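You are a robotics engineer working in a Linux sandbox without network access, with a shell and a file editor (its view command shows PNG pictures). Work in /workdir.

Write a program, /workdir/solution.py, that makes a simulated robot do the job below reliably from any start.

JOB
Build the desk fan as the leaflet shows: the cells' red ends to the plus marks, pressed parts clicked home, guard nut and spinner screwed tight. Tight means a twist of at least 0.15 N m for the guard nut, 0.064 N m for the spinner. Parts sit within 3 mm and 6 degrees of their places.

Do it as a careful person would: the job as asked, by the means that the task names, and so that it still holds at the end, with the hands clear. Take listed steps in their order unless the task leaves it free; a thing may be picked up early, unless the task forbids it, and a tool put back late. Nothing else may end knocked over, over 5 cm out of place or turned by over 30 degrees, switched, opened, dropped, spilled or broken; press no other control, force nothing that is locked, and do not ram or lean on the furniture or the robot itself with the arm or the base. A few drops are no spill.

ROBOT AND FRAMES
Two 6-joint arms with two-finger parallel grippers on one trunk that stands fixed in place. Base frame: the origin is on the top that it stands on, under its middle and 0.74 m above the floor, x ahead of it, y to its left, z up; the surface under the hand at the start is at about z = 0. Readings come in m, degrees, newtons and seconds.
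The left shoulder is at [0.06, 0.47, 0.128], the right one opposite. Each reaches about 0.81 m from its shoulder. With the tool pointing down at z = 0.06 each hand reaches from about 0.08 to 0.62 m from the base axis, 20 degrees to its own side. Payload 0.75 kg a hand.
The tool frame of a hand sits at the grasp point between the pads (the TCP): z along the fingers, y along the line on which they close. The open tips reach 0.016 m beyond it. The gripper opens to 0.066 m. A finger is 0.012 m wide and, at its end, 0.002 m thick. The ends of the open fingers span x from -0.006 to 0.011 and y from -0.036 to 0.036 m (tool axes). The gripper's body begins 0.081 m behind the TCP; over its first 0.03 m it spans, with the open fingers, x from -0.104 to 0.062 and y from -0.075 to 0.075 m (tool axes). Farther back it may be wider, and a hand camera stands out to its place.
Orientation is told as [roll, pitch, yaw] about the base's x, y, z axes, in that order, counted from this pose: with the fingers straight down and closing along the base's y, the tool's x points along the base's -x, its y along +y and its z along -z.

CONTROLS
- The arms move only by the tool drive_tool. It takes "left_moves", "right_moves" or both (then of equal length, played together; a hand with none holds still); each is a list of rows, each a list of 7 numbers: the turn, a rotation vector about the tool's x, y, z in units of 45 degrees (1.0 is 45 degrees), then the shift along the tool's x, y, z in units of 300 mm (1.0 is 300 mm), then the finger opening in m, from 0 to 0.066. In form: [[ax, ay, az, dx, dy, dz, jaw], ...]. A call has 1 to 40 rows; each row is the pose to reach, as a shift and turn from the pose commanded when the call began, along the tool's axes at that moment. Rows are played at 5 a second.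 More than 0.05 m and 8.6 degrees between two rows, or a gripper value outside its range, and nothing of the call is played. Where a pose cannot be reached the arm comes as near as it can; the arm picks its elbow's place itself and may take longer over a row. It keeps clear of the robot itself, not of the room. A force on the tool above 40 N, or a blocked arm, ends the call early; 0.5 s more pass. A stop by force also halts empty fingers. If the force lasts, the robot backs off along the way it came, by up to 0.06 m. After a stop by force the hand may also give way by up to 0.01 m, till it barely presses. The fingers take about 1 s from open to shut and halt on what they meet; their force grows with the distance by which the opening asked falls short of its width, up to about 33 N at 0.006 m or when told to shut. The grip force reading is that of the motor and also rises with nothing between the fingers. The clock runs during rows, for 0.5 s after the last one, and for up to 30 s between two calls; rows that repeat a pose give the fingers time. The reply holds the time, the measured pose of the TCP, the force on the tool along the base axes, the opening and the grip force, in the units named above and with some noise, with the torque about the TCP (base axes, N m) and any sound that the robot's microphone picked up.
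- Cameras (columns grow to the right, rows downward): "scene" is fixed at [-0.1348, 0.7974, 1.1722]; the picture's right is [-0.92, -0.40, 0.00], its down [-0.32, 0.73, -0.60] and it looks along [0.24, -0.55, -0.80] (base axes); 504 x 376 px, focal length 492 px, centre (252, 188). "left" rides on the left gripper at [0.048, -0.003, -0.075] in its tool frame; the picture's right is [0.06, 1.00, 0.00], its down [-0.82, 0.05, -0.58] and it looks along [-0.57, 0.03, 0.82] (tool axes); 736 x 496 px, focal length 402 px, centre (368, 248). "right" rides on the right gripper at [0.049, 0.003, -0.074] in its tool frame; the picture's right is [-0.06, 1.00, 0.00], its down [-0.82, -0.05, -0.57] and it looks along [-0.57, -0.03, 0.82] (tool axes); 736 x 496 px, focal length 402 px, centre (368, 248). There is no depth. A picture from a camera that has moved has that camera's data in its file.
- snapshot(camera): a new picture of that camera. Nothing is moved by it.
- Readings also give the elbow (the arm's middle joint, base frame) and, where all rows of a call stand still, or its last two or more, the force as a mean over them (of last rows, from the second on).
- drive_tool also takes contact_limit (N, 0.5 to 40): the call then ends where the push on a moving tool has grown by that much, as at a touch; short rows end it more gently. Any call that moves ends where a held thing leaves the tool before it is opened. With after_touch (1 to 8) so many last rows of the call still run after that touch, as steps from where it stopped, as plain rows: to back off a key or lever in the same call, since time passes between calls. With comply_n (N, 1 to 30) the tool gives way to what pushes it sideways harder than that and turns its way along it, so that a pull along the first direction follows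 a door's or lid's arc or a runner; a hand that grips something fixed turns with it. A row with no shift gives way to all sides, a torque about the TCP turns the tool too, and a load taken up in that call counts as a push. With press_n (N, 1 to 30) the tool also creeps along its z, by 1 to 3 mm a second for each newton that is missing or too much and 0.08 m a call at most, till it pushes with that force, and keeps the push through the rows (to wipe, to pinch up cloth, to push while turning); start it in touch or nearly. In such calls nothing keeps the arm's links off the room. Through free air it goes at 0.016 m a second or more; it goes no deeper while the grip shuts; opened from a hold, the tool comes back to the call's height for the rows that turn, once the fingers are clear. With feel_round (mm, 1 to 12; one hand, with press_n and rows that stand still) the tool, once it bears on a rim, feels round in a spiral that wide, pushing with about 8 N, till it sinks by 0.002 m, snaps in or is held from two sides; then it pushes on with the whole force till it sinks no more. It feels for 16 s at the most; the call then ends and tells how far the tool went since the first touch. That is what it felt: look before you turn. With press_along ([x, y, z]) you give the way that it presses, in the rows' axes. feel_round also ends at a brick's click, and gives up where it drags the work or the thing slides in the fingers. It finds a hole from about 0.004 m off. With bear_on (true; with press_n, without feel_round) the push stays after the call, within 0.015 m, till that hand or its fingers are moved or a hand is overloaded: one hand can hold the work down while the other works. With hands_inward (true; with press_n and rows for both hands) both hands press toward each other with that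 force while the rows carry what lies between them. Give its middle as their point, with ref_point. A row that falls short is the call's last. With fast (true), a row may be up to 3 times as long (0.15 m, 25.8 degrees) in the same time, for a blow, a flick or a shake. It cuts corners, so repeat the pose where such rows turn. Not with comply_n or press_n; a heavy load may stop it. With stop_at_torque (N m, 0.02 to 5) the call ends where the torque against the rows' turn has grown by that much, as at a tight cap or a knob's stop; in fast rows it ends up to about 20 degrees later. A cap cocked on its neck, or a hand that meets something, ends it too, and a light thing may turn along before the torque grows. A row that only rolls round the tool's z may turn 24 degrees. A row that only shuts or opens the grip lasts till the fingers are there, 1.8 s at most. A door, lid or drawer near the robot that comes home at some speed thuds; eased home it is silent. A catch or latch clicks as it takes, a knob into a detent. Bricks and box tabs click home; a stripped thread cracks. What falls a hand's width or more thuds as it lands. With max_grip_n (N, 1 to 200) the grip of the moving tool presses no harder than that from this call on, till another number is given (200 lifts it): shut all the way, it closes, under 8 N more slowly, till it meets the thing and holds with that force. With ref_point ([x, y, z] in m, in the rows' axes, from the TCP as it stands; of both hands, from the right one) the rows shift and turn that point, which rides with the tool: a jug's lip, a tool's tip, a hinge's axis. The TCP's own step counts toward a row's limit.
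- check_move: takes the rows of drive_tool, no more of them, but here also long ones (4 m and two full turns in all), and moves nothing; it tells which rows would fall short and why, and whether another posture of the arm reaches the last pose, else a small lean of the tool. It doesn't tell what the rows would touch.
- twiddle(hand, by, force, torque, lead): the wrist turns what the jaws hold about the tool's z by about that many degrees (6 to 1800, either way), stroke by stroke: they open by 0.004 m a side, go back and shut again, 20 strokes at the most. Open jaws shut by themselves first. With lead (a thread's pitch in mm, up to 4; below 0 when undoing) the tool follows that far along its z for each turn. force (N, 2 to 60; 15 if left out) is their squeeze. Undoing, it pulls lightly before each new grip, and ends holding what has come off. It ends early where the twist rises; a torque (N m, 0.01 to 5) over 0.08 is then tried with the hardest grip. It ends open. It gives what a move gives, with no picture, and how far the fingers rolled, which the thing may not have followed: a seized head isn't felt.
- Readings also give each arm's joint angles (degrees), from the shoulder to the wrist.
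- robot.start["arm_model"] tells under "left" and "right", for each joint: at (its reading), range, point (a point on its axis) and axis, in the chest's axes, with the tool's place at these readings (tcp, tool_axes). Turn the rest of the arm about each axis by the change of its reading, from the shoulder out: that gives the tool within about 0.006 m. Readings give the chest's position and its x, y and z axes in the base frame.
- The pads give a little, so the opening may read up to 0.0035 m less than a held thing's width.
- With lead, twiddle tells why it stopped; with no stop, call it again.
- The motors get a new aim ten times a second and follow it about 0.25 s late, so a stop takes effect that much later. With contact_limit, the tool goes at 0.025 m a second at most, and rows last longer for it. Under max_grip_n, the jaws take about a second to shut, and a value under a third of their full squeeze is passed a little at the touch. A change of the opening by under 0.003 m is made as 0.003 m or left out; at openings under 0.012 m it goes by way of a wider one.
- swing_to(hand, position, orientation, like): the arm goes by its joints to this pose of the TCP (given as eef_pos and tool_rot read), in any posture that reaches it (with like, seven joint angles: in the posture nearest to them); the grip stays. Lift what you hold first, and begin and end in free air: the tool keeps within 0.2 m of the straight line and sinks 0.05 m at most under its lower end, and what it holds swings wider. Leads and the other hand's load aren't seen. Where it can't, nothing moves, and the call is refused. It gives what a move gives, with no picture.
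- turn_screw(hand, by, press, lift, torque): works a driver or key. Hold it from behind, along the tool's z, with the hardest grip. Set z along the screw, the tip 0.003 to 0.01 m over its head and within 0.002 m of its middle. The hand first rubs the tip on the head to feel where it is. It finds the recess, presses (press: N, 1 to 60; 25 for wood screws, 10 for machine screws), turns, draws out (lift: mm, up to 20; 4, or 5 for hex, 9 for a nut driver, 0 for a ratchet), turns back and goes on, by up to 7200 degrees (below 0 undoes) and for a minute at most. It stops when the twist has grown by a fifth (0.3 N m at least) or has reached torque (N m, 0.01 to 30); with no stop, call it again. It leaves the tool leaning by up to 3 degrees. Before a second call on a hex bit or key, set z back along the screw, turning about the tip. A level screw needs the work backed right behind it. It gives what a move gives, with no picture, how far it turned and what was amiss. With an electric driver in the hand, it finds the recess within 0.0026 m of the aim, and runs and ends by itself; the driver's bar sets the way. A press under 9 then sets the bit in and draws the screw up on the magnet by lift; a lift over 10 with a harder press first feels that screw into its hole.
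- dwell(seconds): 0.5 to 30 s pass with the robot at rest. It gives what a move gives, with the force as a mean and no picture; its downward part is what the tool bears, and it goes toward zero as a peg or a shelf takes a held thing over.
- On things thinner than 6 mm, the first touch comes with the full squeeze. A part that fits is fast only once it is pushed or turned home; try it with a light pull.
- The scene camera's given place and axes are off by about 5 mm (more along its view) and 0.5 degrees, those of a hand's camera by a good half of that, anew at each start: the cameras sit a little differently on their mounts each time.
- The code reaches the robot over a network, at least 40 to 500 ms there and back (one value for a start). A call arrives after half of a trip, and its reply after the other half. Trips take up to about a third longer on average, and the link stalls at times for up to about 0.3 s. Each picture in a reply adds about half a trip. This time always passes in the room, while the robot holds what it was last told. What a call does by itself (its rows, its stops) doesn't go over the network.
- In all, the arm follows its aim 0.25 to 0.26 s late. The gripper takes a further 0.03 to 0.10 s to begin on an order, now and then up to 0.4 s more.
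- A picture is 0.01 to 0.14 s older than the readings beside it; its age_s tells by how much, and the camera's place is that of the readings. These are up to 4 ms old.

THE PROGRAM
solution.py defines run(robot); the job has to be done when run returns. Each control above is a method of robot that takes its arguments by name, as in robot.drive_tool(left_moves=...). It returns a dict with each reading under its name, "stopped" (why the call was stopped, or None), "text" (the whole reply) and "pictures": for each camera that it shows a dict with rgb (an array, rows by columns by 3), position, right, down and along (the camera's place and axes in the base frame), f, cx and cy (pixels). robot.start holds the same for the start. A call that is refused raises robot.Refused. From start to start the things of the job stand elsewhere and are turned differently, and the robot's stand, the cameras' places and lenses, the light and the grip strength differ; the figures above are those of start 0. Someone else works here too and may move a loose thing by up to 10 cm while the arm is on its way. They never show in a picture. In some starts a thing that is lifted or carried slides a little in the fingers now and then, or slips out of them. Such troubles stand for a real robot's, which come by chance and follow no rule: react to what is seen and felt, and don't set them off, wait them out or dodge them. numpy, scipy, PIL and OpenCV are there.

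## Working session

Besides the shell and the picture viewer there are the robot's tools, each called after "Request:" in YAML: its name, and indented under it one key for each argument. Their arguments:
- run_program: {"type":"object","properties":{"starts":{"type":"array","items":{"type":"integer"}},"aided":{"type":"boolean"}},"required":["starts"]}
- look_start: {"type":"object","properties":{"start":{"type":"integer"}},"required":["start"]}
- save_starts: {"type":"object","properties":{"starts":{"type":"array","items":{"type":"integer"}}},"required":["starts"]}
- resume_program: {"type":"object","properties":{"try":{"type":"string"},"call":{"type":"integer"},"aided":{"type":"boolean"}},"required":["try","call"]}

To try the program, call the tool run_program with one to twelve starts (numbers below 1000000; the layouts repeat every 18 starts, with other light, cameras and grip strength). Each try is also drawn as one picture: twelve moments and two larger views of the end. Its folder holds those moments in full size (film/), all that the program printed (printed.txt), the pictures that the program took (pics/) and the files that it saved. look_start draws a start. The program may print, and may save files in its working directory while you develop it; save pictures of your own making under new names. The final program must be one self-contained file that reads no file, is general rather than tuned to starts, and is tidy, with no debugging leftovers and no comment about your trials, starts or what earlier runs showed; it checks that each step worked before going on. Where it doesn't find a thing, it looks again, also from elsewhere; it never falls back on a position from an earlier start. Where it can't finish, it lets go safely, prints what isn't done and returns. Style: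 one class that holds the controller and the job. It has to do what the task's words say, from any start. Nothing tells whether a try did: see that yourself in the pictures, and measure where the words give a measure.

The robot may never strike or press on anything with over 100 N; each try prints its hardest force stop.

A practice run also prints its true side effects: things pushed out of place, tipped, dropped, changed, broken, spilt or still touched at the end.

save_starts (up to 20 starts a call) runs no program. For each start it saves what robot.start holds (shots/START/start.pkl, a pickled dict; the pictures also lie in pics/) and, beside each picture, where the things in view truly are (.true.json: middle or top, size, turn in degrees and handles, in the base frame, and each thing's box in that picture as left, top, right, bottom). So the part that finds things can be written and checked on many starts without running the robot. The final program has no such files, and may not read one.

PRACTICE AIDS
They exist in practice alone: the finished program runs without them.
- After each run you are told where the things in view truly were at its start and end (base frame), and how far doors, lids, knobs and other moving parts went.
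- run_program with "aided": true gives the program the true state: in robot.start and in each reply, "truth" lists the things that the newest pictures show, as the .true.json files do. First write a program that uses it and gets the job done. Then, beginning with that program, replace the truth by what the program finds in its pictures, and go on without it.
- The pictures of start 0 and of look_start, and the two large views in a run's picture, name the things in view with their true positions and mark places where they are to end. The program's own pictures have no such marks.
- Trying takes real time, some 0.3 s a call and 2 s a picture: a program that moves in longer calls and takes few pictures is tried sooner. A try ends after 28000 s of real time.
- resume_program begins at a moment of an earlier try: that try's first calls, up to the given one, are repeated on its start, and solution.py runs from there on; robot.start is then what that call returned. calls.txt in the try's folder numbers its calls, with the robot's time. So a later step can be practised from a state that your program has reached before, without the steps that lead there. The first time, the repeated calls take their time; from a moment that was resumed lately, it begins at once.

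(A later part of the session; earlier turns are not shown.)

Request:
run_program:
  starts: [415,416,417,419,420,421,422,424,426,428,429,431]
  aided: false

```text
start 415: the program ran to its end; ended at 2041 s after 1033 calls; force stops 0; side effects: none; picture: runs/040_start415/film.png
truly, at the start (base frame, m): weighted foot middle [0.365, 0.081, 0.017], turned -87.0 degrees; back guard middle [0.415, 0.255, 0.022], turned -90.0 degrees; three-blade propeller middle [0.492, 0.447, 0.01], turned -124.0 degrees; front guard middle [0.415, -0.115, 0.021], turned -90.0 degrees; long cell middle [0.21, -0.132, 0.009], turned 143.0 degrees; long cell middle [0.268, 0.359, 0.009], turned 100.0 degrees; battery lid middle [0.208, 0.068, 0.009], turned -46.0 degrees; speed knob middle [0.172, 0.219, 0.007], turned 117.0 degrees; yoke middle [0.515, -0.281, 0.029], turned 164.0 degrees; motor pod middle [0.294, -0.214, 0.044], turned 99.0 degrees; guard nut middle [0.489, -0.388, 0.006], turned -138.0 degrees; spinner middle [0.393, -0.243, 0.008], turned -105.0 degrees; rim clip middle [0.435, -0.264, 0.007], turned -15.0 degrees; centre cap middle [0.158, -0.205, 0.005], turned -63.0 degrees; long cell rest middle [0.275, 0.205, 0.004], turned -90.0 degrees; desk fan leaflet middle [0.589, 0.07, 0.133], turned -90.0 degrees
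truly, at the end (base frame, m): weighted foot middle [0.252, 0.027, 0.017], turned 175.0 degrees; back guard middle [0.249, -0.006, 0.114], turned 176.0 degrees; three-blade propeller middle [0.245, -0.004, 0.119], turned 56.0 degrees; front guard middle [0.249, -0.006, 0.145], turned -4.0 degrees; battery lid middle [0.254, 0.057, 0.024], turned -5.0 degrees; speed knob middle [0.199, -0.023, 0.029], turned 92.0 degrees; yoke middle [0.249, -0.006, 0.05], turned 175.0 degrees; motor pod middle [0.249, -0.006, 0.092], turned -5.0 degrees; guard nut middle [0.249, -0.006, 0.101], turned -123.0 degrees; spinner middle [0.249, -0.006, 0.137], turned -76.0 degrees; rim clip middle [0.172, -0.001, 0.135], turned -43.0 degrees; rim clip middle [0.326, -0.011, 0.135], turned 142.0 degrees; centre cap middle [0.249, -0.006, 0.165], turned -50.0 degrees; scent pad middle [0.31, 0.58, 0.005], turned -90.0 degrees; scent cap middle [0.365, 0.615, 0.007], turned -90.0 degrees; long cell rest middle [0.275, 0.205, 0.004], turned -90.0 degrees
The fan is built.

start 416: the program ran to its end; ended at 1195 s after 449 calls; force stops 0; side effects: none; picture: runs/040_start416/film.png
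truly, at the start (base frame, m): weighted foot middle [0.243, 0.025, 0.017], turned 66.0 degrees; back guard middle [0.415, 0.205, 0.022], turned -90.0 degrees; three-blade propeller middle [0.542, 0.433, 0.01], turned 104.0 degrees; front guard middle [0.399, -0.169, 0.021], turned -87.0 degrees; long cell middle [0.21, 0.385, 0.009], turned 10.0 degrees; long cell middle [0.341, 0.364, 0.009], turned 178.0 degrees; battery lid middle [0.125, 0.17, 0.009], turned 4.0 degrees; speed knob middle [0.444, 0.352, 0.007], turned -139.0 degrees; yoke middle [0.426, 0.071, 0.029], turned 157.0 degrees; motor pod middle [0.338, -0.326, 0.044], turned 0.0 degrees; guard nut middle [0.392, -0.402, 0.006], turned 171.0 degrees; spinner middle [0.529, -0.3, 0.008], turned 127.0 degrees; rim clip middle [0.269, -0.21, 0.007], turned -166.0 degrees; centre cap middle [0.524, -0.403, 0.005], turned 89.0 degrees; long cell rest middle [0.275, 0.155, 0.004], turned -90.0 degrees; desk fan leaflet middle [0.589, 0.02, 0.133], turned -90.0 degrees
truly, at the end (base frame, m): weighted foot middle [0.242, 0.039, 0.017], turned -180.0 degrees; back guard middle [0.415, 0.205, 0.022], turned -90.0 degrees; three-blade propeller middle [0.542, 0.433, 0.01], turned 104.0 degrees; front guard middle [0.399, -0.169, 0.021], turned -87.0 degrees; battery lid middle [0.242, 0.069, 0.024], turned 0.0 degrees; speed knob middle [0.195, -0.015, 0.029], turned 161.0 degrees; yoke middle [0.242, 0.006, 0.05], turned -180.0 degrees; motor pod middle [0.338, -0.326, 0.044], turned 0.0 degrees; guard nut middle [0.392, -0.402, 0.006], turned 171.0 degrees; spinner middle [0.529, -0.3, 0.008], turned 127.0 degrees; centre cap middle [0.524, -0.403, 0.005], turned 89.0 degrees; scent cap middle [0.365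, 0.565, 0.007], turned -90.0 degrees; speed wheel middle [0.31, 0.6, 0.006], turned -90.0 degrees; back grille middle [0.445, 0.58, 0.015], turned -90.0 degrees; short cell middle [0.32, 0.675, 0.013], turned -90.0 degrees; short cell rest middle [0.32, 0.675, 0.004], turned 0.0 degrees
Trouble with placing the foot: the foot has moved.
Trouble with placing the foot: the foot has moved.
Trouble with fitting the pod: the pod is not where it was.
Trouble with fitting the pod: the pod is not where it was.
Trouble with fitting the pod: the pod is not where it was.
Trouble with fitting the pod: the pod is not where it was.
Trouble with fitting the pod: the pod is not where it was.
Trouble with fitting the pod: the pod is not where it was.
Trouble with fitting the pod: the pod is not where it was.
Trouble with fitting the pod: the pod is not where it was.
Trouble with fitting the pod: the pod is not where it was.
Trouble with fitting the pod: the pod is not where it was.
Trouble with fitting the pod: the pod is not where it was.
Trouble with fitting the pod: the pod is not where it was.
Not done: fitting the pod, fitting the back guard, fitting the nut, fitting the propeller, fitting the spinner, fitting the front guard, fitting the clip, fitting the second clip, fitting the cap.

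start 417: the program ran to its end; ended at 1640 s after 951 calls; force stops 0; side effects: none; picture: runs/040_start417/film.png
truly, at the start (base frame, m): weighted foot middle [0.242, 0.069, 0.017], turned 125.0 degrees; back guard middle [0.412, 0.263, 0.022], turned -89.0 degrees; three-blade propeller middle [0.437, 0.449, 0.01], turned 33.0 degrees; front guard middle [0.402, -0.126, 0.021], turned -90.0 degrees; long cell middle [0.065, 0.122, 0.009], turned 89.0 degrees; long cell middle [0.176, 0.224, 0.009], turned -67.0 degrees; battery lid middle [0.078, 0.275, 0.009], turned -35.0 degrees; speed knob middle [0.218, 0.358, 0.007], turned -47.0 degrees; yoke middle [0.229, -0.326, 0.029], turned -77.0 degrees; motor pod middle [0.44, 0.106, 0.044], turned -73.0 degrees; guard nut middle [0.069, -0.15, 0.006], turned -21.0 degrees; spinner middle [0.169, -0.052, 0.008], turned 101.0 degrees; rim clip middle [0.245, -0.234, 0.007], turned 103.0 degrees; rim clip middle [0.399, -0.268, 0.007], turned -111.0 degrees; centre cap middle [0.259, -0.172, 0.005], turned 85.0 degrees; yoke rest middle [0.275, -0.065, 0.006], turned -90.0 degrees
truly, at the end (base frame, m): weighted foot middle [0.235, 0.035, 0.017], turned 178.0 degrees; back guard middle [0.234, 0.003, 0.114], turned 178.0 degrees; three-blade propeller middle [0.234, -0.002, 0.119], turned 178.0 degrees; front guard middle [0.234, 0.003, 0.145], turned -2.0 degrees; battery lid middle [0.236, 0.065, 0.024], turned -2.0 degrees; speed knob middle [0.185, -0.017, 0.029], turned -91.0 degrees; yoke middle [0.234, 0.002, 0.05], turned 178.0 degrees; motor pod middle [0.234, 0.002, 0.092], turned -2.0 degrees; guard nut middle [0.234, 0.002, 0.101], turned -33.0 degrees; spinner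 middle [0.234, 0.002, 0.137], turned 164.0 degrees; rim clip middle [0.157, 0.005, 0.135], turned 41.0 degrees; rim clip middle [0.311, 0.0, 0.135], turned -134.0 degrees; centre cap middle [0.234, 0.003, 0.165], turned 98.0 degrees; scent pad middle [0.31, 0.58, 0.005], turned -90.0 degrees; scent cap middle [0.365, 0.615, 0.007], turned -90.0 degrees; speed wheel middle [0.31, 0.65, 0.006], turned -90.0 degrees
The fan is built.

start 419: the program crashed; ended at 417 s after 215 calls; force stops 0; side effects: none; picture: runs/040_start419/film.png
truly, at the start (base frame, m): weighted foot middle [0.15, 0.071, 0.017], turned 6.0 degrees; back guard middle [0.406, 0.25, 0.022], turned -89.0 degrees; three-blade propeller middle [0.326, 0.472, 0.01], turned 86.0 degrees; front guard middle [0.415, -0.115, 0.021], turned -90.0 degrees; long cell middle [0.213, 0.499, 0.009], turned -108.0 degrees; long cell middle [0.181, 0.234, 0.009], turned -121.0 degrees; battery lid middle [0.426, 0.077, 0.009], turned -105.0 degrees; speed knob middle [0.233, 0.382, 0.007], turned -114.0 degrees; yoke middle [0.317, 0.072, 0.029], turned 4.0 degrees; motor pod middle [0.335, -0.258, 0.044], turned -101.0 degrees; guard nut middle [0.599, -0.236, 0.006], turned -115.0 degrees; spinner middle [0.287, -0.392, 0.008], turned 151.0 degrees; rim clip middle [0.324, -0.344, 0.007], turned 96.0 degrees; rim clip middle [0.549, -0.228, 0.007], turned -178.0 degrees; centre cap middle [0.387, -0.427, 0.005], turned -112.0 degrees; yoke rest middle [0.275, -0.065, 0.006], turned -90.0 degrees
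truly, at the end (base frame, m): weighted foot middle [0.234, 0.038, 0.017], turned 180.0 degrees; back guard middle [0.406, 0.25, 0.022], turned -89.0 degrees; three-blade propeller middle [0.326, 0.472, 0.01], turned 86.0 degrees; front guard middle [0.415, -0.115, 0.021], turned -90.0 degrees; long cell middle [0.184, 0.558, 0.009], turned -104.0 degrees; long cell middle [0.234, 0.082, 0.019], turned 180.0 degrees; battery lid middle [0.426, 0.077, 0.009], turned -105.0 degrees; speed knob middle [0.233, 0.382, 0.007], turned -114.0 degrees; yoke middle [0.192, -0.078, 0.029], turned -176.0 degrees; motor pod middle [0.335, -0.258, 0.044], turned -101.0 degrees; guard nut middle [0.599, -0.236, 0.006], turned -115.0 degrees; spinner middle [0.287, -0.392, 0.008], turned 151.0 degrees; rim clip middle [0.324, -0.344, 0.007], turned 96.0 degrees; scent cap middle [0.365, 0.615, 0.007], turned -90.0 degrees; speed wheel middle [0.31, 0.65, 0.006], turned -90.0 degrees; yoke rest middle [0.275, -0.065, 0.006], turned -90.0 degrees
Trouble with fitting the second cell: the cell is not where it was.
Trouble with fitting the second cell: not found: cell.
Traceback (most recent call last):
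  File "solution.py", line 2497, in run
    FanBuilder(robot).build()
    ~~~~~~~~~~~~~~~~~~~~~~~^^
  File "solution.py", line 2489, in build
    while steps and self.persist(*steps[0]):
                    ~~~~~~~~~~~~^^^^^^^^^^^
  File "solution.py", line 2470, in persist
    self.recover(attempt)
    ~~~~~~~~~~~~^^^^^^^^^
  File "solution.py", line 2462, in recover
    self.search(300 if attempt % 2 else 200)
    ~~~~~~~~~~~^^^^^^^^^^^^^^^^^^^^^^^^^^^^^
  File "solution.py", line 1791, in search
    for point in self.suspected(views, name):
                 ~~~~~~~~~~~~~~^^^^^^^^^^^^^
  File "solution.py", line 1768, in suspected
    return list(suspects(views, KIT[name], self.standing() + self.fixtures, self.last_seen)[:2])
                ~~~~~~~~^^^^^^^^^^^^^^^^^^^^^^^^^^^^^^^^^^^^^^^^^^^^^^^^^^^^^^^^^^^^^^^^^^^
  File "solution.py", line 976, in suspects
    heap = gaussian_filter(np.maximum(votes, 0.0).reshape(space.shape[:3]), min(sort.radius, 30) / 12, mode="constant")
                           ~~~~~~~~~~~~~~~~~~~~~~~~~~~~~~^^^^^^^^^^^^^^^^^
ValueError: cannot reshape array of size 1 into shape (124,174,31)

start 420: the program ran to its end; ended at 1778 s after 983 calls; force stops 0; side effects: none; picture: runs/040_start420/film.png
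truly, at the start (base frame, m): weighted foot middle [0.307, 0.025, 0.017], turned -97.0 degrees; back guard middle [0.365, 0.205, 0.022], turned -90.0 degrees; three-blade propeller middle [0.369, 0.409, 0.01], turned -82.0 degrees; front guard middle [0.349, -0.196, 0.021], turned -97.0 degrees; long cell middle [0.253, 0.343, 0.009], turned 60.0 degrees; long cell middle [0.102, 0.059, 0.009], turned 114.0 degrees; battery lid middle [0.061, 0.284, 0.009], turned -112.0 degrees; speed knob middle [0.205, 0.223, 0.007], turned 13.0 degrees; yoke middle [0.153, -0.032, 0.029], turned -178.0 degrees; motor pod middle [0.071, -0.271, 0.044], turned -42.0 degrees; guard nut middle [0.242, -0.398, 0.006], turned 134.0 degrees; rim clip middle [0.052, -0.149, 0.007], turned -124.0 degrees; rim clip middle [0.28, -0.326, 0.007], turned -56.0 degrees; centre cap middle [0.138, -0.119, 0.005], turned 57.0 degrees; desk fan leaflet middle [0.539, 0.02, 0.133], turned -90.0 degrees; long cell rest middle [0.225, 0.155, 0.004], turned -90.0 degrees
truly, at the end (base frame, m): weighted foot middle [0.271, 0.035, 0.017], turned 179.0 degrees; back guard middle [0.27, 0.002, 0.114], turned 178.0 degrees; three-blade propeller middle [0.274, 0.004, 0.119], turned -61.0 degrees; front guard middle [0.27, 0.002, 0.145], turned 178.0 degrees; battery lid middle [0.271, 0.065, 0.024], turned -2.0 degrees; speed knob middle [0.221, -0.018, 0.029], turned -7.0 degrees; yoke middle [0.27, 0.002, 0.05], turned 178.0 degrees; motor pod middle [0.27, 0.002, 0.092], turned 178.0 degrees; guard nut middle [0.27, 0.002, 0.101], turned 143.0 degrees; spinner middle [0.27, 0.002, 0.137], turned 142.0 degrees; rim clip middle [0.193, 0.004, 0.135], turned 155.0 degrees; rim clip middle [0.347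, 0.0, 0.135], turned 82.0 degrees; centre cap middle [0.27, 0.002, 0.165], turned 34.0 degrees; scent pad middle [0.26, 0.53, 0.005], turned -90.0 degrees; scent cap middle [0.315, 0.565, 0.007], turned -90.0 degrees; speed wheel middle [0.26, 0.6, 0.006], turned -90.0 degrees
The fan is built.

start 421: the program ran to its end; ended at 811 s after 515 calls; force stops 0; side effects: none; picture: runs/040_start421/film.png
truly, at the start (base frame, m): weighted foot middle [0.338, 0.08, 0.017], turned 80.0 degrees; back guard middle [0.415, 0.255, 0.022], turned -90.0 degrees; three-blade propeller middle [0.345, 0.481, 0.01], turned 77.0 degrees; front guard middle [0.398, -0.117, 0.021], turned -98.0 degrees; long cell middle [0.255, 0.205, 0.013], turned -90.0 degrees; long cell middle [0.147, 0.071, 0.009], turned -97.0 degrees; battery lid middle [0.242, 0.289, 0.009], turned -171.0 degrees; speed knob middle [0.216, 0.12, 0.007], turned -179.0 degrees; yoke middle [0.287, -0.285, 0.029], turned 104.0 degrees; motor pod middle [0.203, -0.303, 0.044], turned -82.0 degrees; guard nut middle [0.359, -0.308, 0.006], turned 106.0 degrees; spinner middle [0.556, -0.281, 0.008], turned 78.0 degrees; rim clip middle [0.335, -0.248, 0.007], turned 42.0 degrees; centre cap middle [0.211, 0.013, 0.005], turned -84.0 degrees; long cell rest middle [0.275, 0.205, 0.004], turned -90.0 degrees; yoke rest middle [0.275, -0.065, 0.006], turned -90.0 degrees
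truly, at the end (base frame, m): weighted foot middle [0.25, 0.04, 0.017], turned -179.0 degrees; back guard middle [0.247, 0.027, 0.121], turned -179.0 degrees; three-blade propeller middle [0.345, 0.481, 0.01], turned 77.0 degrees; front guard middle [0.398, -0.117, 0.021], turned -98.0 degrees; battery lid middle [0.25, 0.07, 0.024], turned -179.0 degrees; speed knob middle [0.203, -0.014, 0.029], turned 162.0 degrees; yoke middle [0.251, 0.007, 0.05], turned 1.0 degrees; motor pod middle [0.251, 0.007, 0.092], turned -179.0 degrees; guard nut middle [0.359, -0.308, 0.006], turned 106.0 degrees; spinner middle [0.556, -0.281, 0.008], turned 78.0 degrees; rim clip middle [0.335, -0.248, 0.007], turned 42.0 degrees; centre cap middle [0.131, -0.079, 0.005], turned -84.0 degrees; scent cap middle [0.365, 0.615, 0.007], turned -90.0 degrees; speed wheel middle [0.31, 0.65, 0.006], turned -90.0 degrees; long cell rest middle [0.275, 0.205, 0.004], turned -90.0 degrees; back grille middle [0.445, 0.63, 0.015], turned -90.0 degrees
Trouble with fitting the cell: the cell does not go in.
Trouble with fitting the back guard: the back guard is not in its place.
Trouble with fitting the back guard: the back guard cannot be moved.
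Trouble with fitting the back guard: the back guard cannot be moved.
Trouble with fitting the back guard: the back guard cannot be moved.
Trouble with fitting the back guard: the back guard cannot be moved.
Trouble with fitting the back guard: the back guard cannot be moved.
Trouble with fitting the back guard: the back guard cannot be moved.
Trouble with fitting the back guard: the back guard cannot be moved.
Trouble with fitting the back guard: the back guard cannot be moved.
Trouble with fitting the back guard: the back guard cannot be moved.
Trouble with fitting the back guard: the back guard cannot be moved.
Trouble with fitting the back guard: the back guard cannot be moved.
Not done: fitting the back guard, fitting the nut, fitting the propeller, fitting the spinner, fitting the front guard, fitting the clip, fitting the second clip, fitting the cap.

start 422: the program crashed; ended at 463 s after 288 calls; force stops 0; side effects: none; picture: runs/040_start422/film.png
truly, at the start (base frame, m): weighted foot middle [0.373, 0.076, 0.017], turned -4.0 degrees; back guard middle [0.415, 0.255, 0.022], turned -90.0 degrees; three-blade propeller middle [0.373, 0.47, 0.01], turned -154.0 degrees; front guard middle [0.397, -0.116, 0.021], turned 93.0 degrees; long cell middle [0.239, -0.007, 0.009], turned -171.0 degrees; long cell middle [0.096, 0.349, 0.009], turned 115.0 degrees; battery lid middle [0.219, 0.306, 0.009], turned -38.0 degrees; yoke middle [0.097, -0.217, 0.029], turned -6.0 degrees; motor pod middle [0.499, -0.337, 0.044], turned -109.0 degrees; guard nut middle [0.17, -0.169, 0.006], turned 176.0 degrees; spinner middle [0.428, -0.243, 0.008], turned -82.0 degrees; rim clip middle [0.342, -0.38, 0.007], turned -129.0 degrees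; rim clip middle [0.359, -0.238, 0.007], turned 120.0 degrees; centre cap middle [0.104, 0.011, 0.005], turned 165.0 degrees; long cell rest middle [0.275, 0.205, 0.004], turned -90.0 degrees; desk fan leaflet middle [0.589, 0.07, 0.133], turned -90.0 degrees
truly, at the end (base frame, m): weighted foot middle [0.251, 0.033, 0.017], turned -180.0 degrees; back guard middle [0.415, 0.255, 0.022], turned -90.0 degrees; three-blade propeller middle [0.373, 0.47, 0.01], turned -154.0 degrees; front guard middle [0.397, -0.116, 0.021], turned 93.0 degrees; long cell middle [0.25, 0.077, 0.02], turned -180.0 degrees; long cell middle [0.089, 0.281, 0.009], turned 115.0 degrees; battery lid middle [0.219, 0.306, 0.009], turned -38.0 degrees; speed knob middle [0.254, 0.404, 0.007], turned -64.0 degrees; yoke middle [0.097, -0.217, 0.029], turned -6.0 degrees; motor pod middle [0.499, -0.337, 0.044], turned -109.0 degrees; guard nut middle [0.17, -0.169, 0.006], turned 176.0 degrees; spinner middle [0.428, -0.243, 0.008], turned -82.0 degrees; rim clip middle [0.342, -0.38, 0.007], turned -129.0 degrees; rim clip middle [0.359, -0.238, 0.007], turned 120.0 degrees; centre cap middle [0.104, 0.011, 0.005], turned 165.0 degrees; long cell rest middle [0.275, 0.205, 0.004], turned -90.0 degrees
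Trouble with fitting the cell: the cell does not go in.
Trouble with fitting the cell: the cell does not go in.
Trouble with fitting the second cell: the cell is not where it was.
Traceback (most recent call last):
  File "solution.py", line 2497, in run
    FanBuilder(robot).build()
    ~~~~~~~~~~~~~~~~~~~~~~~^^
  File "solution.py", line 2489, in build
    while steps and self.persist(*steps[0]):
                    ~~~~~~~~~~~~^^^^^^^^^^^
  File "solution.py", line 2470, in persist
    self.recover(attempt)
    ~~~~~~~~~~~~^^^^^^^^^
  File "solution.py", line 2462, in recover
    self.search(300 if attempt % 2 else 200)
    ~~~~~~~~~~~^^^^^^^^^^^^^^^^^^^^^^^^^^^^^
  File "solution.py", line 1791, in search
    for point in self.suspected(views, name):
                 ~~~~~~~~~~~~~~^^^^^^^^^^^^^
  File "solution.py", line 1768, in suspected
    return list(suspects(views, KIT[name], self.standing() + self.fixtures, self.last_seen)[:2])
                ~~~~~~~~^^^^^^^^^^^^^^^^^^^^^^^^^^^^^^^^^^^^^^^^^^^^^^^^^^^^^^^^^^^^^^^^^^^
  File "solution.py", line 976, in suspects
    heap = gaussian_filter(np.maximum(votes, 0.0).reshape(space.shape[:3]), min(sort.radius, 30) / 12, mode="constant")
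                           ~~~~~~~~~~~~~~~~~~~~~~~~~~~~~~^^^^^^^^^^^^^^^^^
ValueError: cannot reshape array of size 1 into shape (124,174,31)

start 424: the program ran to its end; ended at 2037 s after 1223 calls; force stops 0; side effects: none; picture: runs/040_start424/film.png
truly, at the start (base frame, m): weighted foot middle [0.435, 0.082, 0.017], turned -80.0 degrees; back guard middle [0.465, 0.255, 0.022], turned -90.0 degrees; three-blade propeller middle [0.523, 0.423, 0.01], turned 101.0 degrees; front guard middle [0.456, -0.11, 0.021], turned 91.0 degrees; long cell middle [0.352, 0.294, 0.009], turned -32.0 degrees; long cell middle [0.282, 0.013, 0.009], turned -90.0 degrees; battery lid middle [0.257, 0.436, 0.009], turned 24.0 degrees; speed knob middle [0.383, 0.423, 0.007], turned -23.0 degrees; yoke middle [0.211, 0.187, 0.029], turned -35.0 degrees; motor pod middle [0.627, -0.21, 0.044], turned 14.0 degrees; guard nut middle [0.234, -0.046, 0.006], turned -103.0 degrees; rim clip middle [0.378, -0.417, 0.007], turned 3.0 degrees; rim clip middle [0.291, -0.282, 0.007], turned -53.0 degrees; centre cap middle [0.265, -0.143, 0.005], turned 121.0 degrees; yoke rest middle [0.325, -0.065, 0.006], turned -90.0 degrees; long cell rest middle [0.325, 0.205, 0.004], turned -90.0 degrees
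truly, at the end (base frame, m): weighted foot middle [0.241, 0.035, 0.017], turned 180.0 degrees; back guard middle [0.241, 0.003, 0.114], turned 179.0 degrees; three-blade propeller middle [0.245, 0.004, 0.119], turned -60.0 degrees; front guard middle [0.241, 0.002, 0.145], turned 179.0 degrees; battery lid middle [0.241, 0.065, 0.024], turned 0.0 degrees; speed knob middle [0.193, -0.018, 0.029], turned -101.0 degrees; yoke middle [0.241, 0.002, 0.05], turned 0.0 degrees; motor pod middle [0.241, 0.002, 0.092], turned 0.0 degrees; guard nut middle [0.241, 0.002, 0.101], turned -146.0 degrees; spinner middle [0.241, 0.002, 0.137], turned -98.0 degrees; rim clip middle [0.318, 0.002, 0.135], turned 3.0 degrees; centre cap middle [0.241, 0.002, 0.165], turned 135.0 degrees; scent pad middle [0.36, 0.58, 0.005], turned -90.0 degrees; scent cap middle [0.415, 0.615, 0.007], turned -90.0 degrees; speed wheel middle [0.36, 0.65, 0.006], turned -90.0 degrees; long cell rest middle [0.325, 0.205, 0.004], turned -90.0 degrees
Trouble with fitting the second cell: the cell does not go in.
Trouble with fitting the lid: the lid is not where it was.
Trouble with fitting the pod: the pod slipped out of the fingers.
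Trouble with fitting the pod: the pod does not go in.
The fan is built.

start 426: the program ran to its end; ended at 1888 s after 991 calls; force stops 0; side effects: none; picture: runs/040_start426/film.png
truly, at the start (base frame, m): weighted foot middle [0.391, 0.068, 0.017], turned -88.0 degrees; back guard middle [0.415, 0.255, 0.022], turned -90.0 degrees; three-blade propeller middle [0.513, 0.429, 0.01], turned 55.0 degrees; front guard middle [0.515, -0.271, 0.021], turned -166.0 degrees; long cell middle [0.28, 0.453, 0.009], turned -4.0 degrees; long cell middle [0.197, 0.116, 0.009], turned 134.0 degrees; battery lid middle [0.285, 0.337, 0.009], turned 92.0 degrees; speed knob middle [0.131, 0.321, 0.007], turned -61.0 degrees; yoke middle [0.197, -0.063, 0.029], turned 173.0 degrees; motor pod middle [0.217, 0.026, 0.044], turned 177.0 degrees; guard nut middle [0.316, -0.407, 0.006], turned 94.0 degrees; spinner middle [0.37, -0.261, 0.008], turned -124.0 degrees; rim clip middle [0.308, -0.168, 0.007], turned 156.0 degrees; centre cap middle [0.361, -0.155, 0.005], turned -56.0 degrees; long cell rest middle [0.275, 0.205, 0.004], turned -90.0 degrees; yoke rest middle [0.275, -0.065, 0.006], turned -90.0 degrees
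truly, at the end (base frame, m): weighted foot middle [0.239, 0.04, 0.017], turned -180.0 degrees; back guard middle [0.239, 0.007, 0.114], turned -179.0 degrees; three-blade propeller middle [0.235, 0.009, 0.119], turned 61.0 degrees; front guard middle [0.239, 0.006, 0.145], turned 1.0 degrees; battery lid middle [0.239, 0.07, 0.024], turned 180.0 degrees; speed knob middle [0.191, -0.015, 0.029], turned -83.0 degrees; yoke middle [0.239, 0.007, 0.05], turned -180.0 degrees; motor pod middle [0.239, 0.007, 0.092], turned -180.0 degrees; guard nut middle [0.239, 0.007, 0.101], turned 107.0 degrees; spinner middle [0.239, 0.007, 0.137], turned -102.0 degrees; rim clip middle [0.316, 0.008, 0.135], turned -77.0 degrees; centre cap middle [0.239, 0.006, 0.165], turned -16.0 degrees; scent pad middle [0.31, 0.58, 0.005], turned -90.0 degrees; scent cap middle [0.365, 0.615, 0.007], turned -90.0 degrees; speed wheel middle [0.31, 0.65, 0.006], turned -90.0 degrees; back grille middle [0.445, 0.63, 0.015], turned -90.0 degrees
The fan is built.

start 428: the program ran to its end; ended at 2341 s after 1157 calls; force stops 0; side effects: none; picture: runs/040_start428/film.png
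truly, at the start (base frame, m): weighted foot middle [0.274, 0.082, 0.017], turned -83.0 degrees; back guard middle [0.315, 0.255, 0.022], turned -90.0 degrees; three-blade propeller middle [0.378, 0.482, 0.01], turned 99.0 degrees; front guard middle [0.315, -0.115, 0.021], turned -90.0 degrees; long cell middle [0.203, 0.215, 0.013], turned -77.0 degrees; long cell middle [0.196, -0.14, 0.009], turned 27.0 degrees; battery lid middle [0.248, 0.437, 0.009], turned 82.0 degrees; yoke middle [0.074, 0.134, 0.029], turned -171.0 degrees; motor pod middle [0.085, -0.119, 0.044], turned -54.0 degrees; guard nut middle [0.186, -0.22, 0.006], turned -116.0 degrees; spinner middle [0.167, 0.024, 0.008], turned 27.0 degrees; rim clip middle [0.209, -0.364, 0.007], turned 129.0 degrees; rim clip middle [0.414, -0.226, 0.007], turned -71.0 degrees; centre cap middle [0.303, -0.304, 0.005], turned 126.0 degrees; desk fan leaflet middle [0.49, 0.074, 0.133], turned -90.0 degrees; yoke rest middle [0.175, -0.065, 0.006], turned -90.0 degrees
truly, at the end (base frame, m): weighted foot middle [0.222, 0.045, 0.017], turned -180.0 degrees; back guard middle [0.222, 0.011, 0.114], turned -179.0 degrees; three-blade propeller middle [0.219, 0.014, 0.119], turned 61.0 degrees; front guard middle [0.222, 0.011, 0.145], turned -179.0 degrees; battery lid middle [0.221, 0.075, 0.024], turned -180.0 degrees; speed knob middle [0.174, -0.01, 0.029], turned -122.0 degrees; yoke middle [0.222, 0.012, 0.05], turned 1.0 degrees; motor pod middle [0.222, 0.012, 0.092], turned 1.0 degrees; guard nut middle [0.222, 0.012, 0.101], turned -121.0 degrees; spinner middle [0.222, 0.012, 0.137], turned -49.0 degrees; rim clip middle [0.299, 0.012, 0.135], turned 92.0 degrees; rim clip middle [0.145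, 0.01, 0.135], turned -112.0 degrees; centre cap middle [0.222, 0.011, 0.165], turned 176.0 degrees; scent pad middle [0.21, 0.58, 0.005], turned -90.0 degrees; scent cap middle [0.265, 0.615, 0.007], turned -90.0 degrees; back grille middle [0.345, 0.63, 0.015], turned -90.0 degrees
Trouble with fitting the pod: the pod slipped out of the fingers.
Trouble with fitting the front guard: the front guard is not where it was.
The fan is built.

start 429: the program ran to its end; ended at 2182 s after 1237 calls; force stops 0; side effects: none; picture: runs/040_start429/film.png
truly, at the start (base frame, m): weighted foot middle [0.325, 0.013, 0.017], turned -174.0 degrees; back guard middle [0.356, 0.215, 0.022], turned -89.0 degrees; three-blade propeller middle [0.372, 0.402, 0.01], turned 57.0 degrees; front guard middle [0.365, -0.165, 0.021], turned -90.0 degrees; long cell middle [0.185, 0.025, 0.009], turned 145.0 degrees; long cell middle [0.083, 0.166, 0.009], turned 0.0 degrees; battery lid middle [0.223, 0.305, 0.009], turned 24.0 degrees; speed knob middle [0.08, 0.112, 0.007], turned 107.0 degrees; yoke middle [0.039, -0.1, 0.029], turned -7.0 degrees; motor pod middle [0.234, -0.199, 0.044], turned -9.0 degrees; guard nut middle [0.14, -0.244, 0.006], turned 82.0 degrees; spinner middle [0.214, -0.454, 0.008], turned 75.0 degrees; rim clip middle [0.159, -0.378, 0.007], turned -150.0 degrees; rim clip middle [0.11, -0.161, 0.007], turned -15.0 degrees; centre cap middle [0.499, -0.257, 0.005], turned -116.0 degrees; desk fan leaflet middle [0.539, 0.02, 0.133], turned -90.0 degrees
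truly, at the end (base frame, m): weighted foot middle [0.237, 0.037, 0.017], turned 180.0 degrees; back guard middle [0.237, 0.004, 0.114], turned -180.0 degrees; three-blade propeller middle [0.234, 0.006, 0.119], turned 60.0 degrees; front guard middle [0.237, 0.004, 0.145], turned -180.0 degrees; battery lid middle [0.237, 0.067, 0.024], turned 0.0 degrees; speed knob middle [0.189, -0.017, 0.029], turned 108.0 degrees; yoke middle [0.237, 0.004, 0.05], turned 0.0 degrees; motor pod middle [0.237, 0.004, 0.092], turned 0.0 degrees; guard nut middle [0.237, 0.004, 0.101], turned 74.0 degrees; spinner middle [0.237, 0.004, 0.137], turned 91.0 degrees; rim clip middle [0.314, 0.004, 0.135], turned 170.0 degrees; rim clip middle [0.16, 0.003, 0.135], turned -95.0 degrees; centre cap middle [0.237, 0.004, 0.165], turned -154.0 degrees; scent pad middle [0.26, 0.53, 0.005], turned -90.0 degrees; scent cap middle [0.315, 0.565, 0.007], turned -90.0 degrees; long cell rest middle [0.225, 0.155, 0.004], turned -90.0 degrees
Trouble with fitting the cell: the cell slipped out of the fingers.
Trouble with fitting the cell: the cell had to be pushed clear.
Trouble with fitting the yoke: the yoke slipped out of the fingers at its place.
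Trouble with fitting the yoke: the yoke is not in its place.
Trouble with fitting the yoke: the yoke lies on its side.
The fan is built.

start 431: the program ran to its end; ended at 2154 s after 1133 calls; force stops 0; side effects: none; picture: runs/040_start431/film.png
truly, at the start (base frame, m): weighted foot middle [0.365, 0.07, 0.017], turned -4.0 degrees; back guard middle [0.403, 0.256, 0.022], turned -87.0 degrees; three-blade propeller middle [0.579, 0.425, 0.01], turned -173.0 degrees; front guard middle [0.403, -0.118, 0.021], turned -84.0 degrees; long cell middle [0.225, 0.397, 0.009], turned 168.0 degrees; battery lid middle [0.164, 0.065, 0.009], turned -140.0 degrees; speed knob middle [0.17, 0.288, 0.007], turned 14.0 degrees; yoke middle [0.182, 0.154, 0.029], turned 159.0 degrees; motor pod middle [0.126, -0.05, 0.044], turned -1.0 degrees; guard nut middle [0.563, -0.187, 0.006], turned -125.0 degrees; spinner middle [0.42, -0.298, 0.008], turned -72.0 degrees; rim clip middle [0.463, -0.273, 0.007], turned 68.0 degrees; centre cap middle [0.272, -0.203, 0.005], turned 99.0 degrees; yoke rest middle [0.275, -0.065, 0.006], turned -90.0 degrees; long cell rest middle [0.275, 0.205, 0.004], turned -90.0 degrees; desk fan leaflet middle [0.589, 0.07, 0.133], turned -90.0 degrees
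truly, at the end (base frame, m): weighted foot middle [0.236, 0.039, 0.017], turned 179.0 degrees; back guard middle [0.235, 0.006, 0.114], turned 180.0 degrees; three-blade propeller middle [0.232, 0.008, 0.119], turned 59.0 degrees; front guard middle [0.235, 0.006, 0.145], turned 0.0 degrees; battery lid middle [0.237, 0.069, 0.024], turned -1.0 degrees; speed knob middle [0.187, -0.014, 0.029], turned -6.0 degrees; yoke middle [0.235, 0.006, 0.05], turned 179.0 degrees; motor pod middle [0.235, 0.006, 0.092], turned -1.0 degrees; guard nut middle [0.235, 0.006, 0.101], turned 159.0 degrees; spinner middle [0.235, 0.006, 0.137], turned -12.0 degrees; rim clip middle [0.312, 0.005, 0.135], turned -131.0 degrees; rim clip middle [0.158, 0.006, 0.135], turned 94.0 degrees; centre cap middle [0.235, 0.006, 0.165], turned 119.0 degrees; long cell rest middle [0.275, 0.205, 0.004], turned -90.0 degrees; back grille middle [0.445, 0.63, 0.015], turned -90.0 degrees; handle cover middle [0.43, 0.725, 0.01], turned -93.0 degrees
Trouble with placing the foot: the foot is not on the site.
Trouble with fitting the second cell: the cell does not go in.
Trouble with fitting the second cell: the cell does not go in.
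The fan is built.
```

```bash
cd /workdir; for s in 416 419 421 422; do ls runs/040_start$s; ls runs/040_start$s/pics | wc -l; done; ls runs/040_start416/pics | tail -20; tail -30 runs/040_start416/calls.txt | cut -c1-160
```

```text
calls.txt
film
film.png
pics
printed.txt
solution.py
248
calls.txt
film
film.png
pics
printed.txt
solution.py
110
calls.txt
film
film.png
pics
printed.txt
solution.py
194
calls.txt
film
film.png
pics
printed.txt
solution.py
116
475_right.json
475_right.png
477_right.json
477_right.png
479_right.json
479_right.png
481_right.json
481_right.png
483_right.json
483_right.png
488_right.json
488_right.png
490_right.json
490_right.png
492_right.json
492_right.png
494_right.json
494_right.png
496_right.json
496_right.png
420 1037.0 s snapshot
421 1045.3 s drive_tool
422 1045.4 s snapshot
423 1080.0 s drive_tool
424 1080.0 s snapshot
425 1081.3 s drive_tool
426 1083.0 s drive_tool
427 1085.4 s drive_tool
428 1085.4 s snapshot
429 1089.5 s drive_tool
430 1089.6 s snapshot
431 1093.3 s drive_tool
432 1093.3 s snapshot
433 1101.6 s drive_tool
434 1101.6 s snapshot
435 1136.4 s drive_tool
436 1136.5 s snapshot
437 1137.7 s drive_tool
438 1139.1 s drive_tool
439 1141.5 s drive_tool
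440 1141.6 s snapshot
441 1145.6 s drive_tool
442 1145.7 s snapshot
443 1149.2 s drive_tool
444 1149.2 s snapshot
445 1157.5 s drive_tool
446 1157.6 s snapshot
447 1192.2 s drive_tool
448 1192.2 s snapshot
449 1194.5 s drive_tool
```

View /workdir/runs/040_start421/film.png

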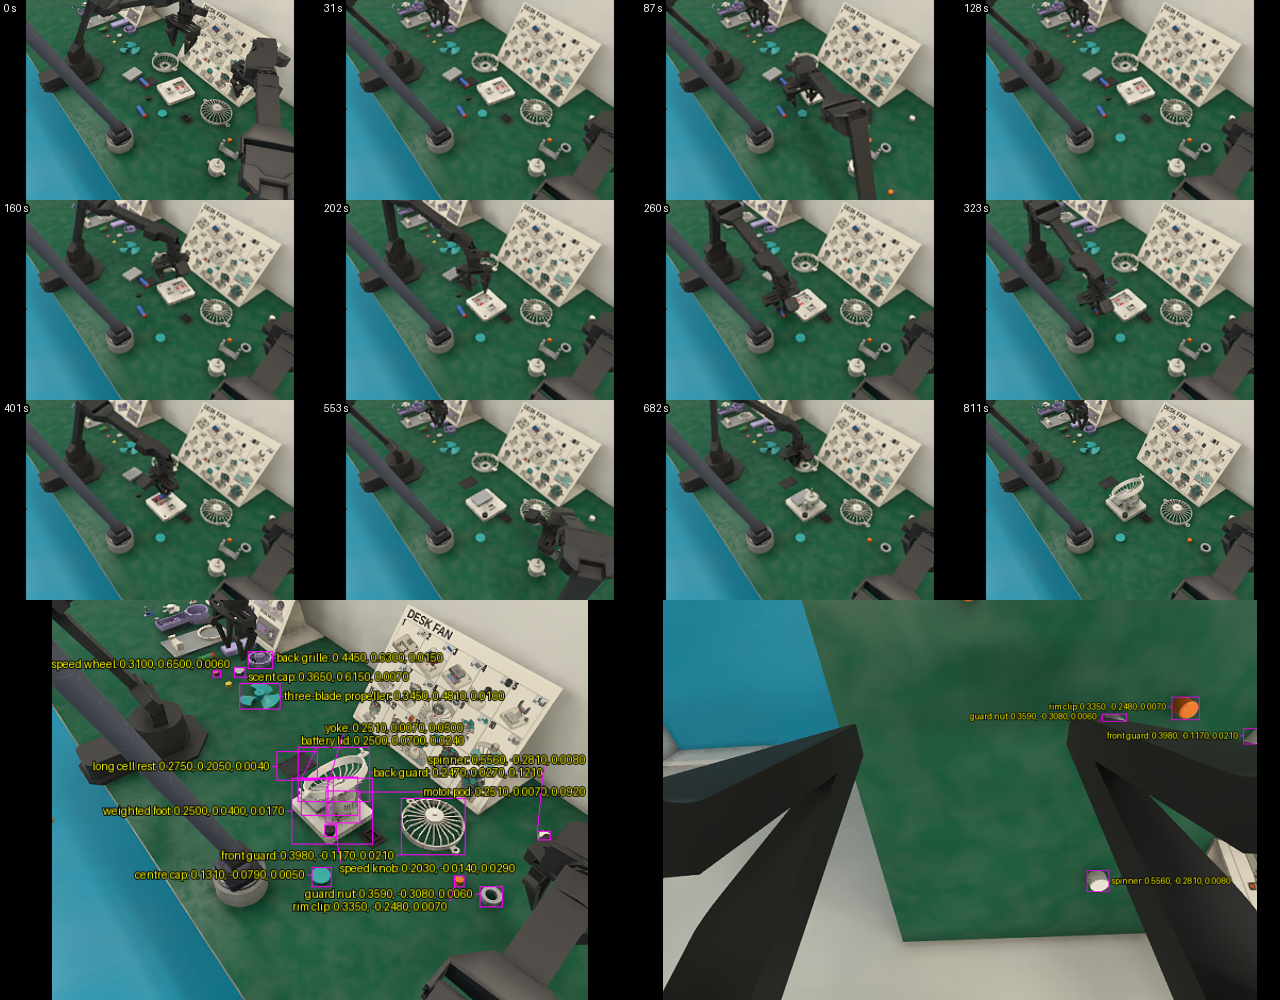

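```bash
cd /workdir; cat > dev/mont.py <<'E'
import sys,glob,cv2,numpy as np,os
run,cols,sc=sys.argv[1],int(sys.argv[2]),float(sys.argv[3]); fs=sorted(glob.glob('/workdir/runs/%s/pics/*.png'%run))
sel=[]
for a in sys.argv[4:]:
    if ':' in a: i,j=a.split(':'); sel+=fs[int(i) if i else None:int(j) if j else None]
    else: sel+=[f for f in fs if os.path.basename(f).startswith(a+'_')]
ims=[]
for f in sel:
    im=cv2.resize(cv2.resize(cv2.imread(f),(736,496)),None,fx=sc,fy=sc,interpolation=cv2.INTER_AREA); cv2.putText(im,os.path.basename(f)[:-4],(4,14),0,0.5,(0,255,255),1); ims.append(im)
while len(ims)%cols: ims.append(0*ims[0])
cv2.imwrite('/workdir/dev/m1.png',np.vstack([np.hstack(ims[i:i+cols]) for i in range(0,len(ims),cols)]))
E
python dev/mont.py 040_start421 4 0.5 -20:; cp dev/m1.png dev/m2.png; python dev/mont.py 040_start416 3 0.66 -6:; tail -45 runs/040_start421/calls.txt | tr '\n' ';' | cut -c1-1500; cat runs/040_start416/pics/496_right.json
```

```text
471 690.2 s snapshot;472 691.8 s drive_tool;473 692.9 s drive_tool;474 694.1 s drive_tool;475 694.1 s snapshot;476 695.7 s drive_tool;477 696.9 s drive_tool;478 698.0 s drive_tool;479 699.2 s drive_tool;480 700.4 s drive_tool;481 701.5 s drive_tool;482 702.7 s drive_tool;483 703.9 s drive_tool;484 705.0 s drive_tool;485 706.2 s drive_tool;486 707.4 s drive_tool;487 708.5 s drive_tool;488 709.7 s drive_tool;489 710.8 s drive_tool;490 712.2 s drive_tool;491 713.4 s drive_tool;492 714.9 s drive_tool;493 716.5 s drive_tool;494 718.1 s drive_tool;495 719.6 s drive_tool;496 720.8 s drive_tool;497 722.7 s drive_tool;498 722.8 s snapshot;499 730.8 s drive_tool;500 730.8 s snapshot;501 737.1 s drive_tool;502 737.2 s snapshot;503 744.4 s drive_tool;504 744.5 s snapshot;505 756.1 s drive_tool;506 756.2 s snapshot;507 762.5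 s drive_tool;508 762.6 s snapshot;509 766.5 s drive_tool;510 766.5 s snapshot;511 769.8 s drive_tool;512 769.9 s snapshot;513 778.0 s drive_tool;514 778.0 s snapshot;515 811.2 s drive_tool;
{"position": [0.2924, -0.3188, 0.1771], "right": [0.0387, 0.9991, -0.0191], "down": [0.7991, -0.0195, 0.601], "along": [0.6001, -0.0386, -0.7991], "f": 401.7, "cx": 368.0, "cy": 248.0, "age_s": 0.123}
```

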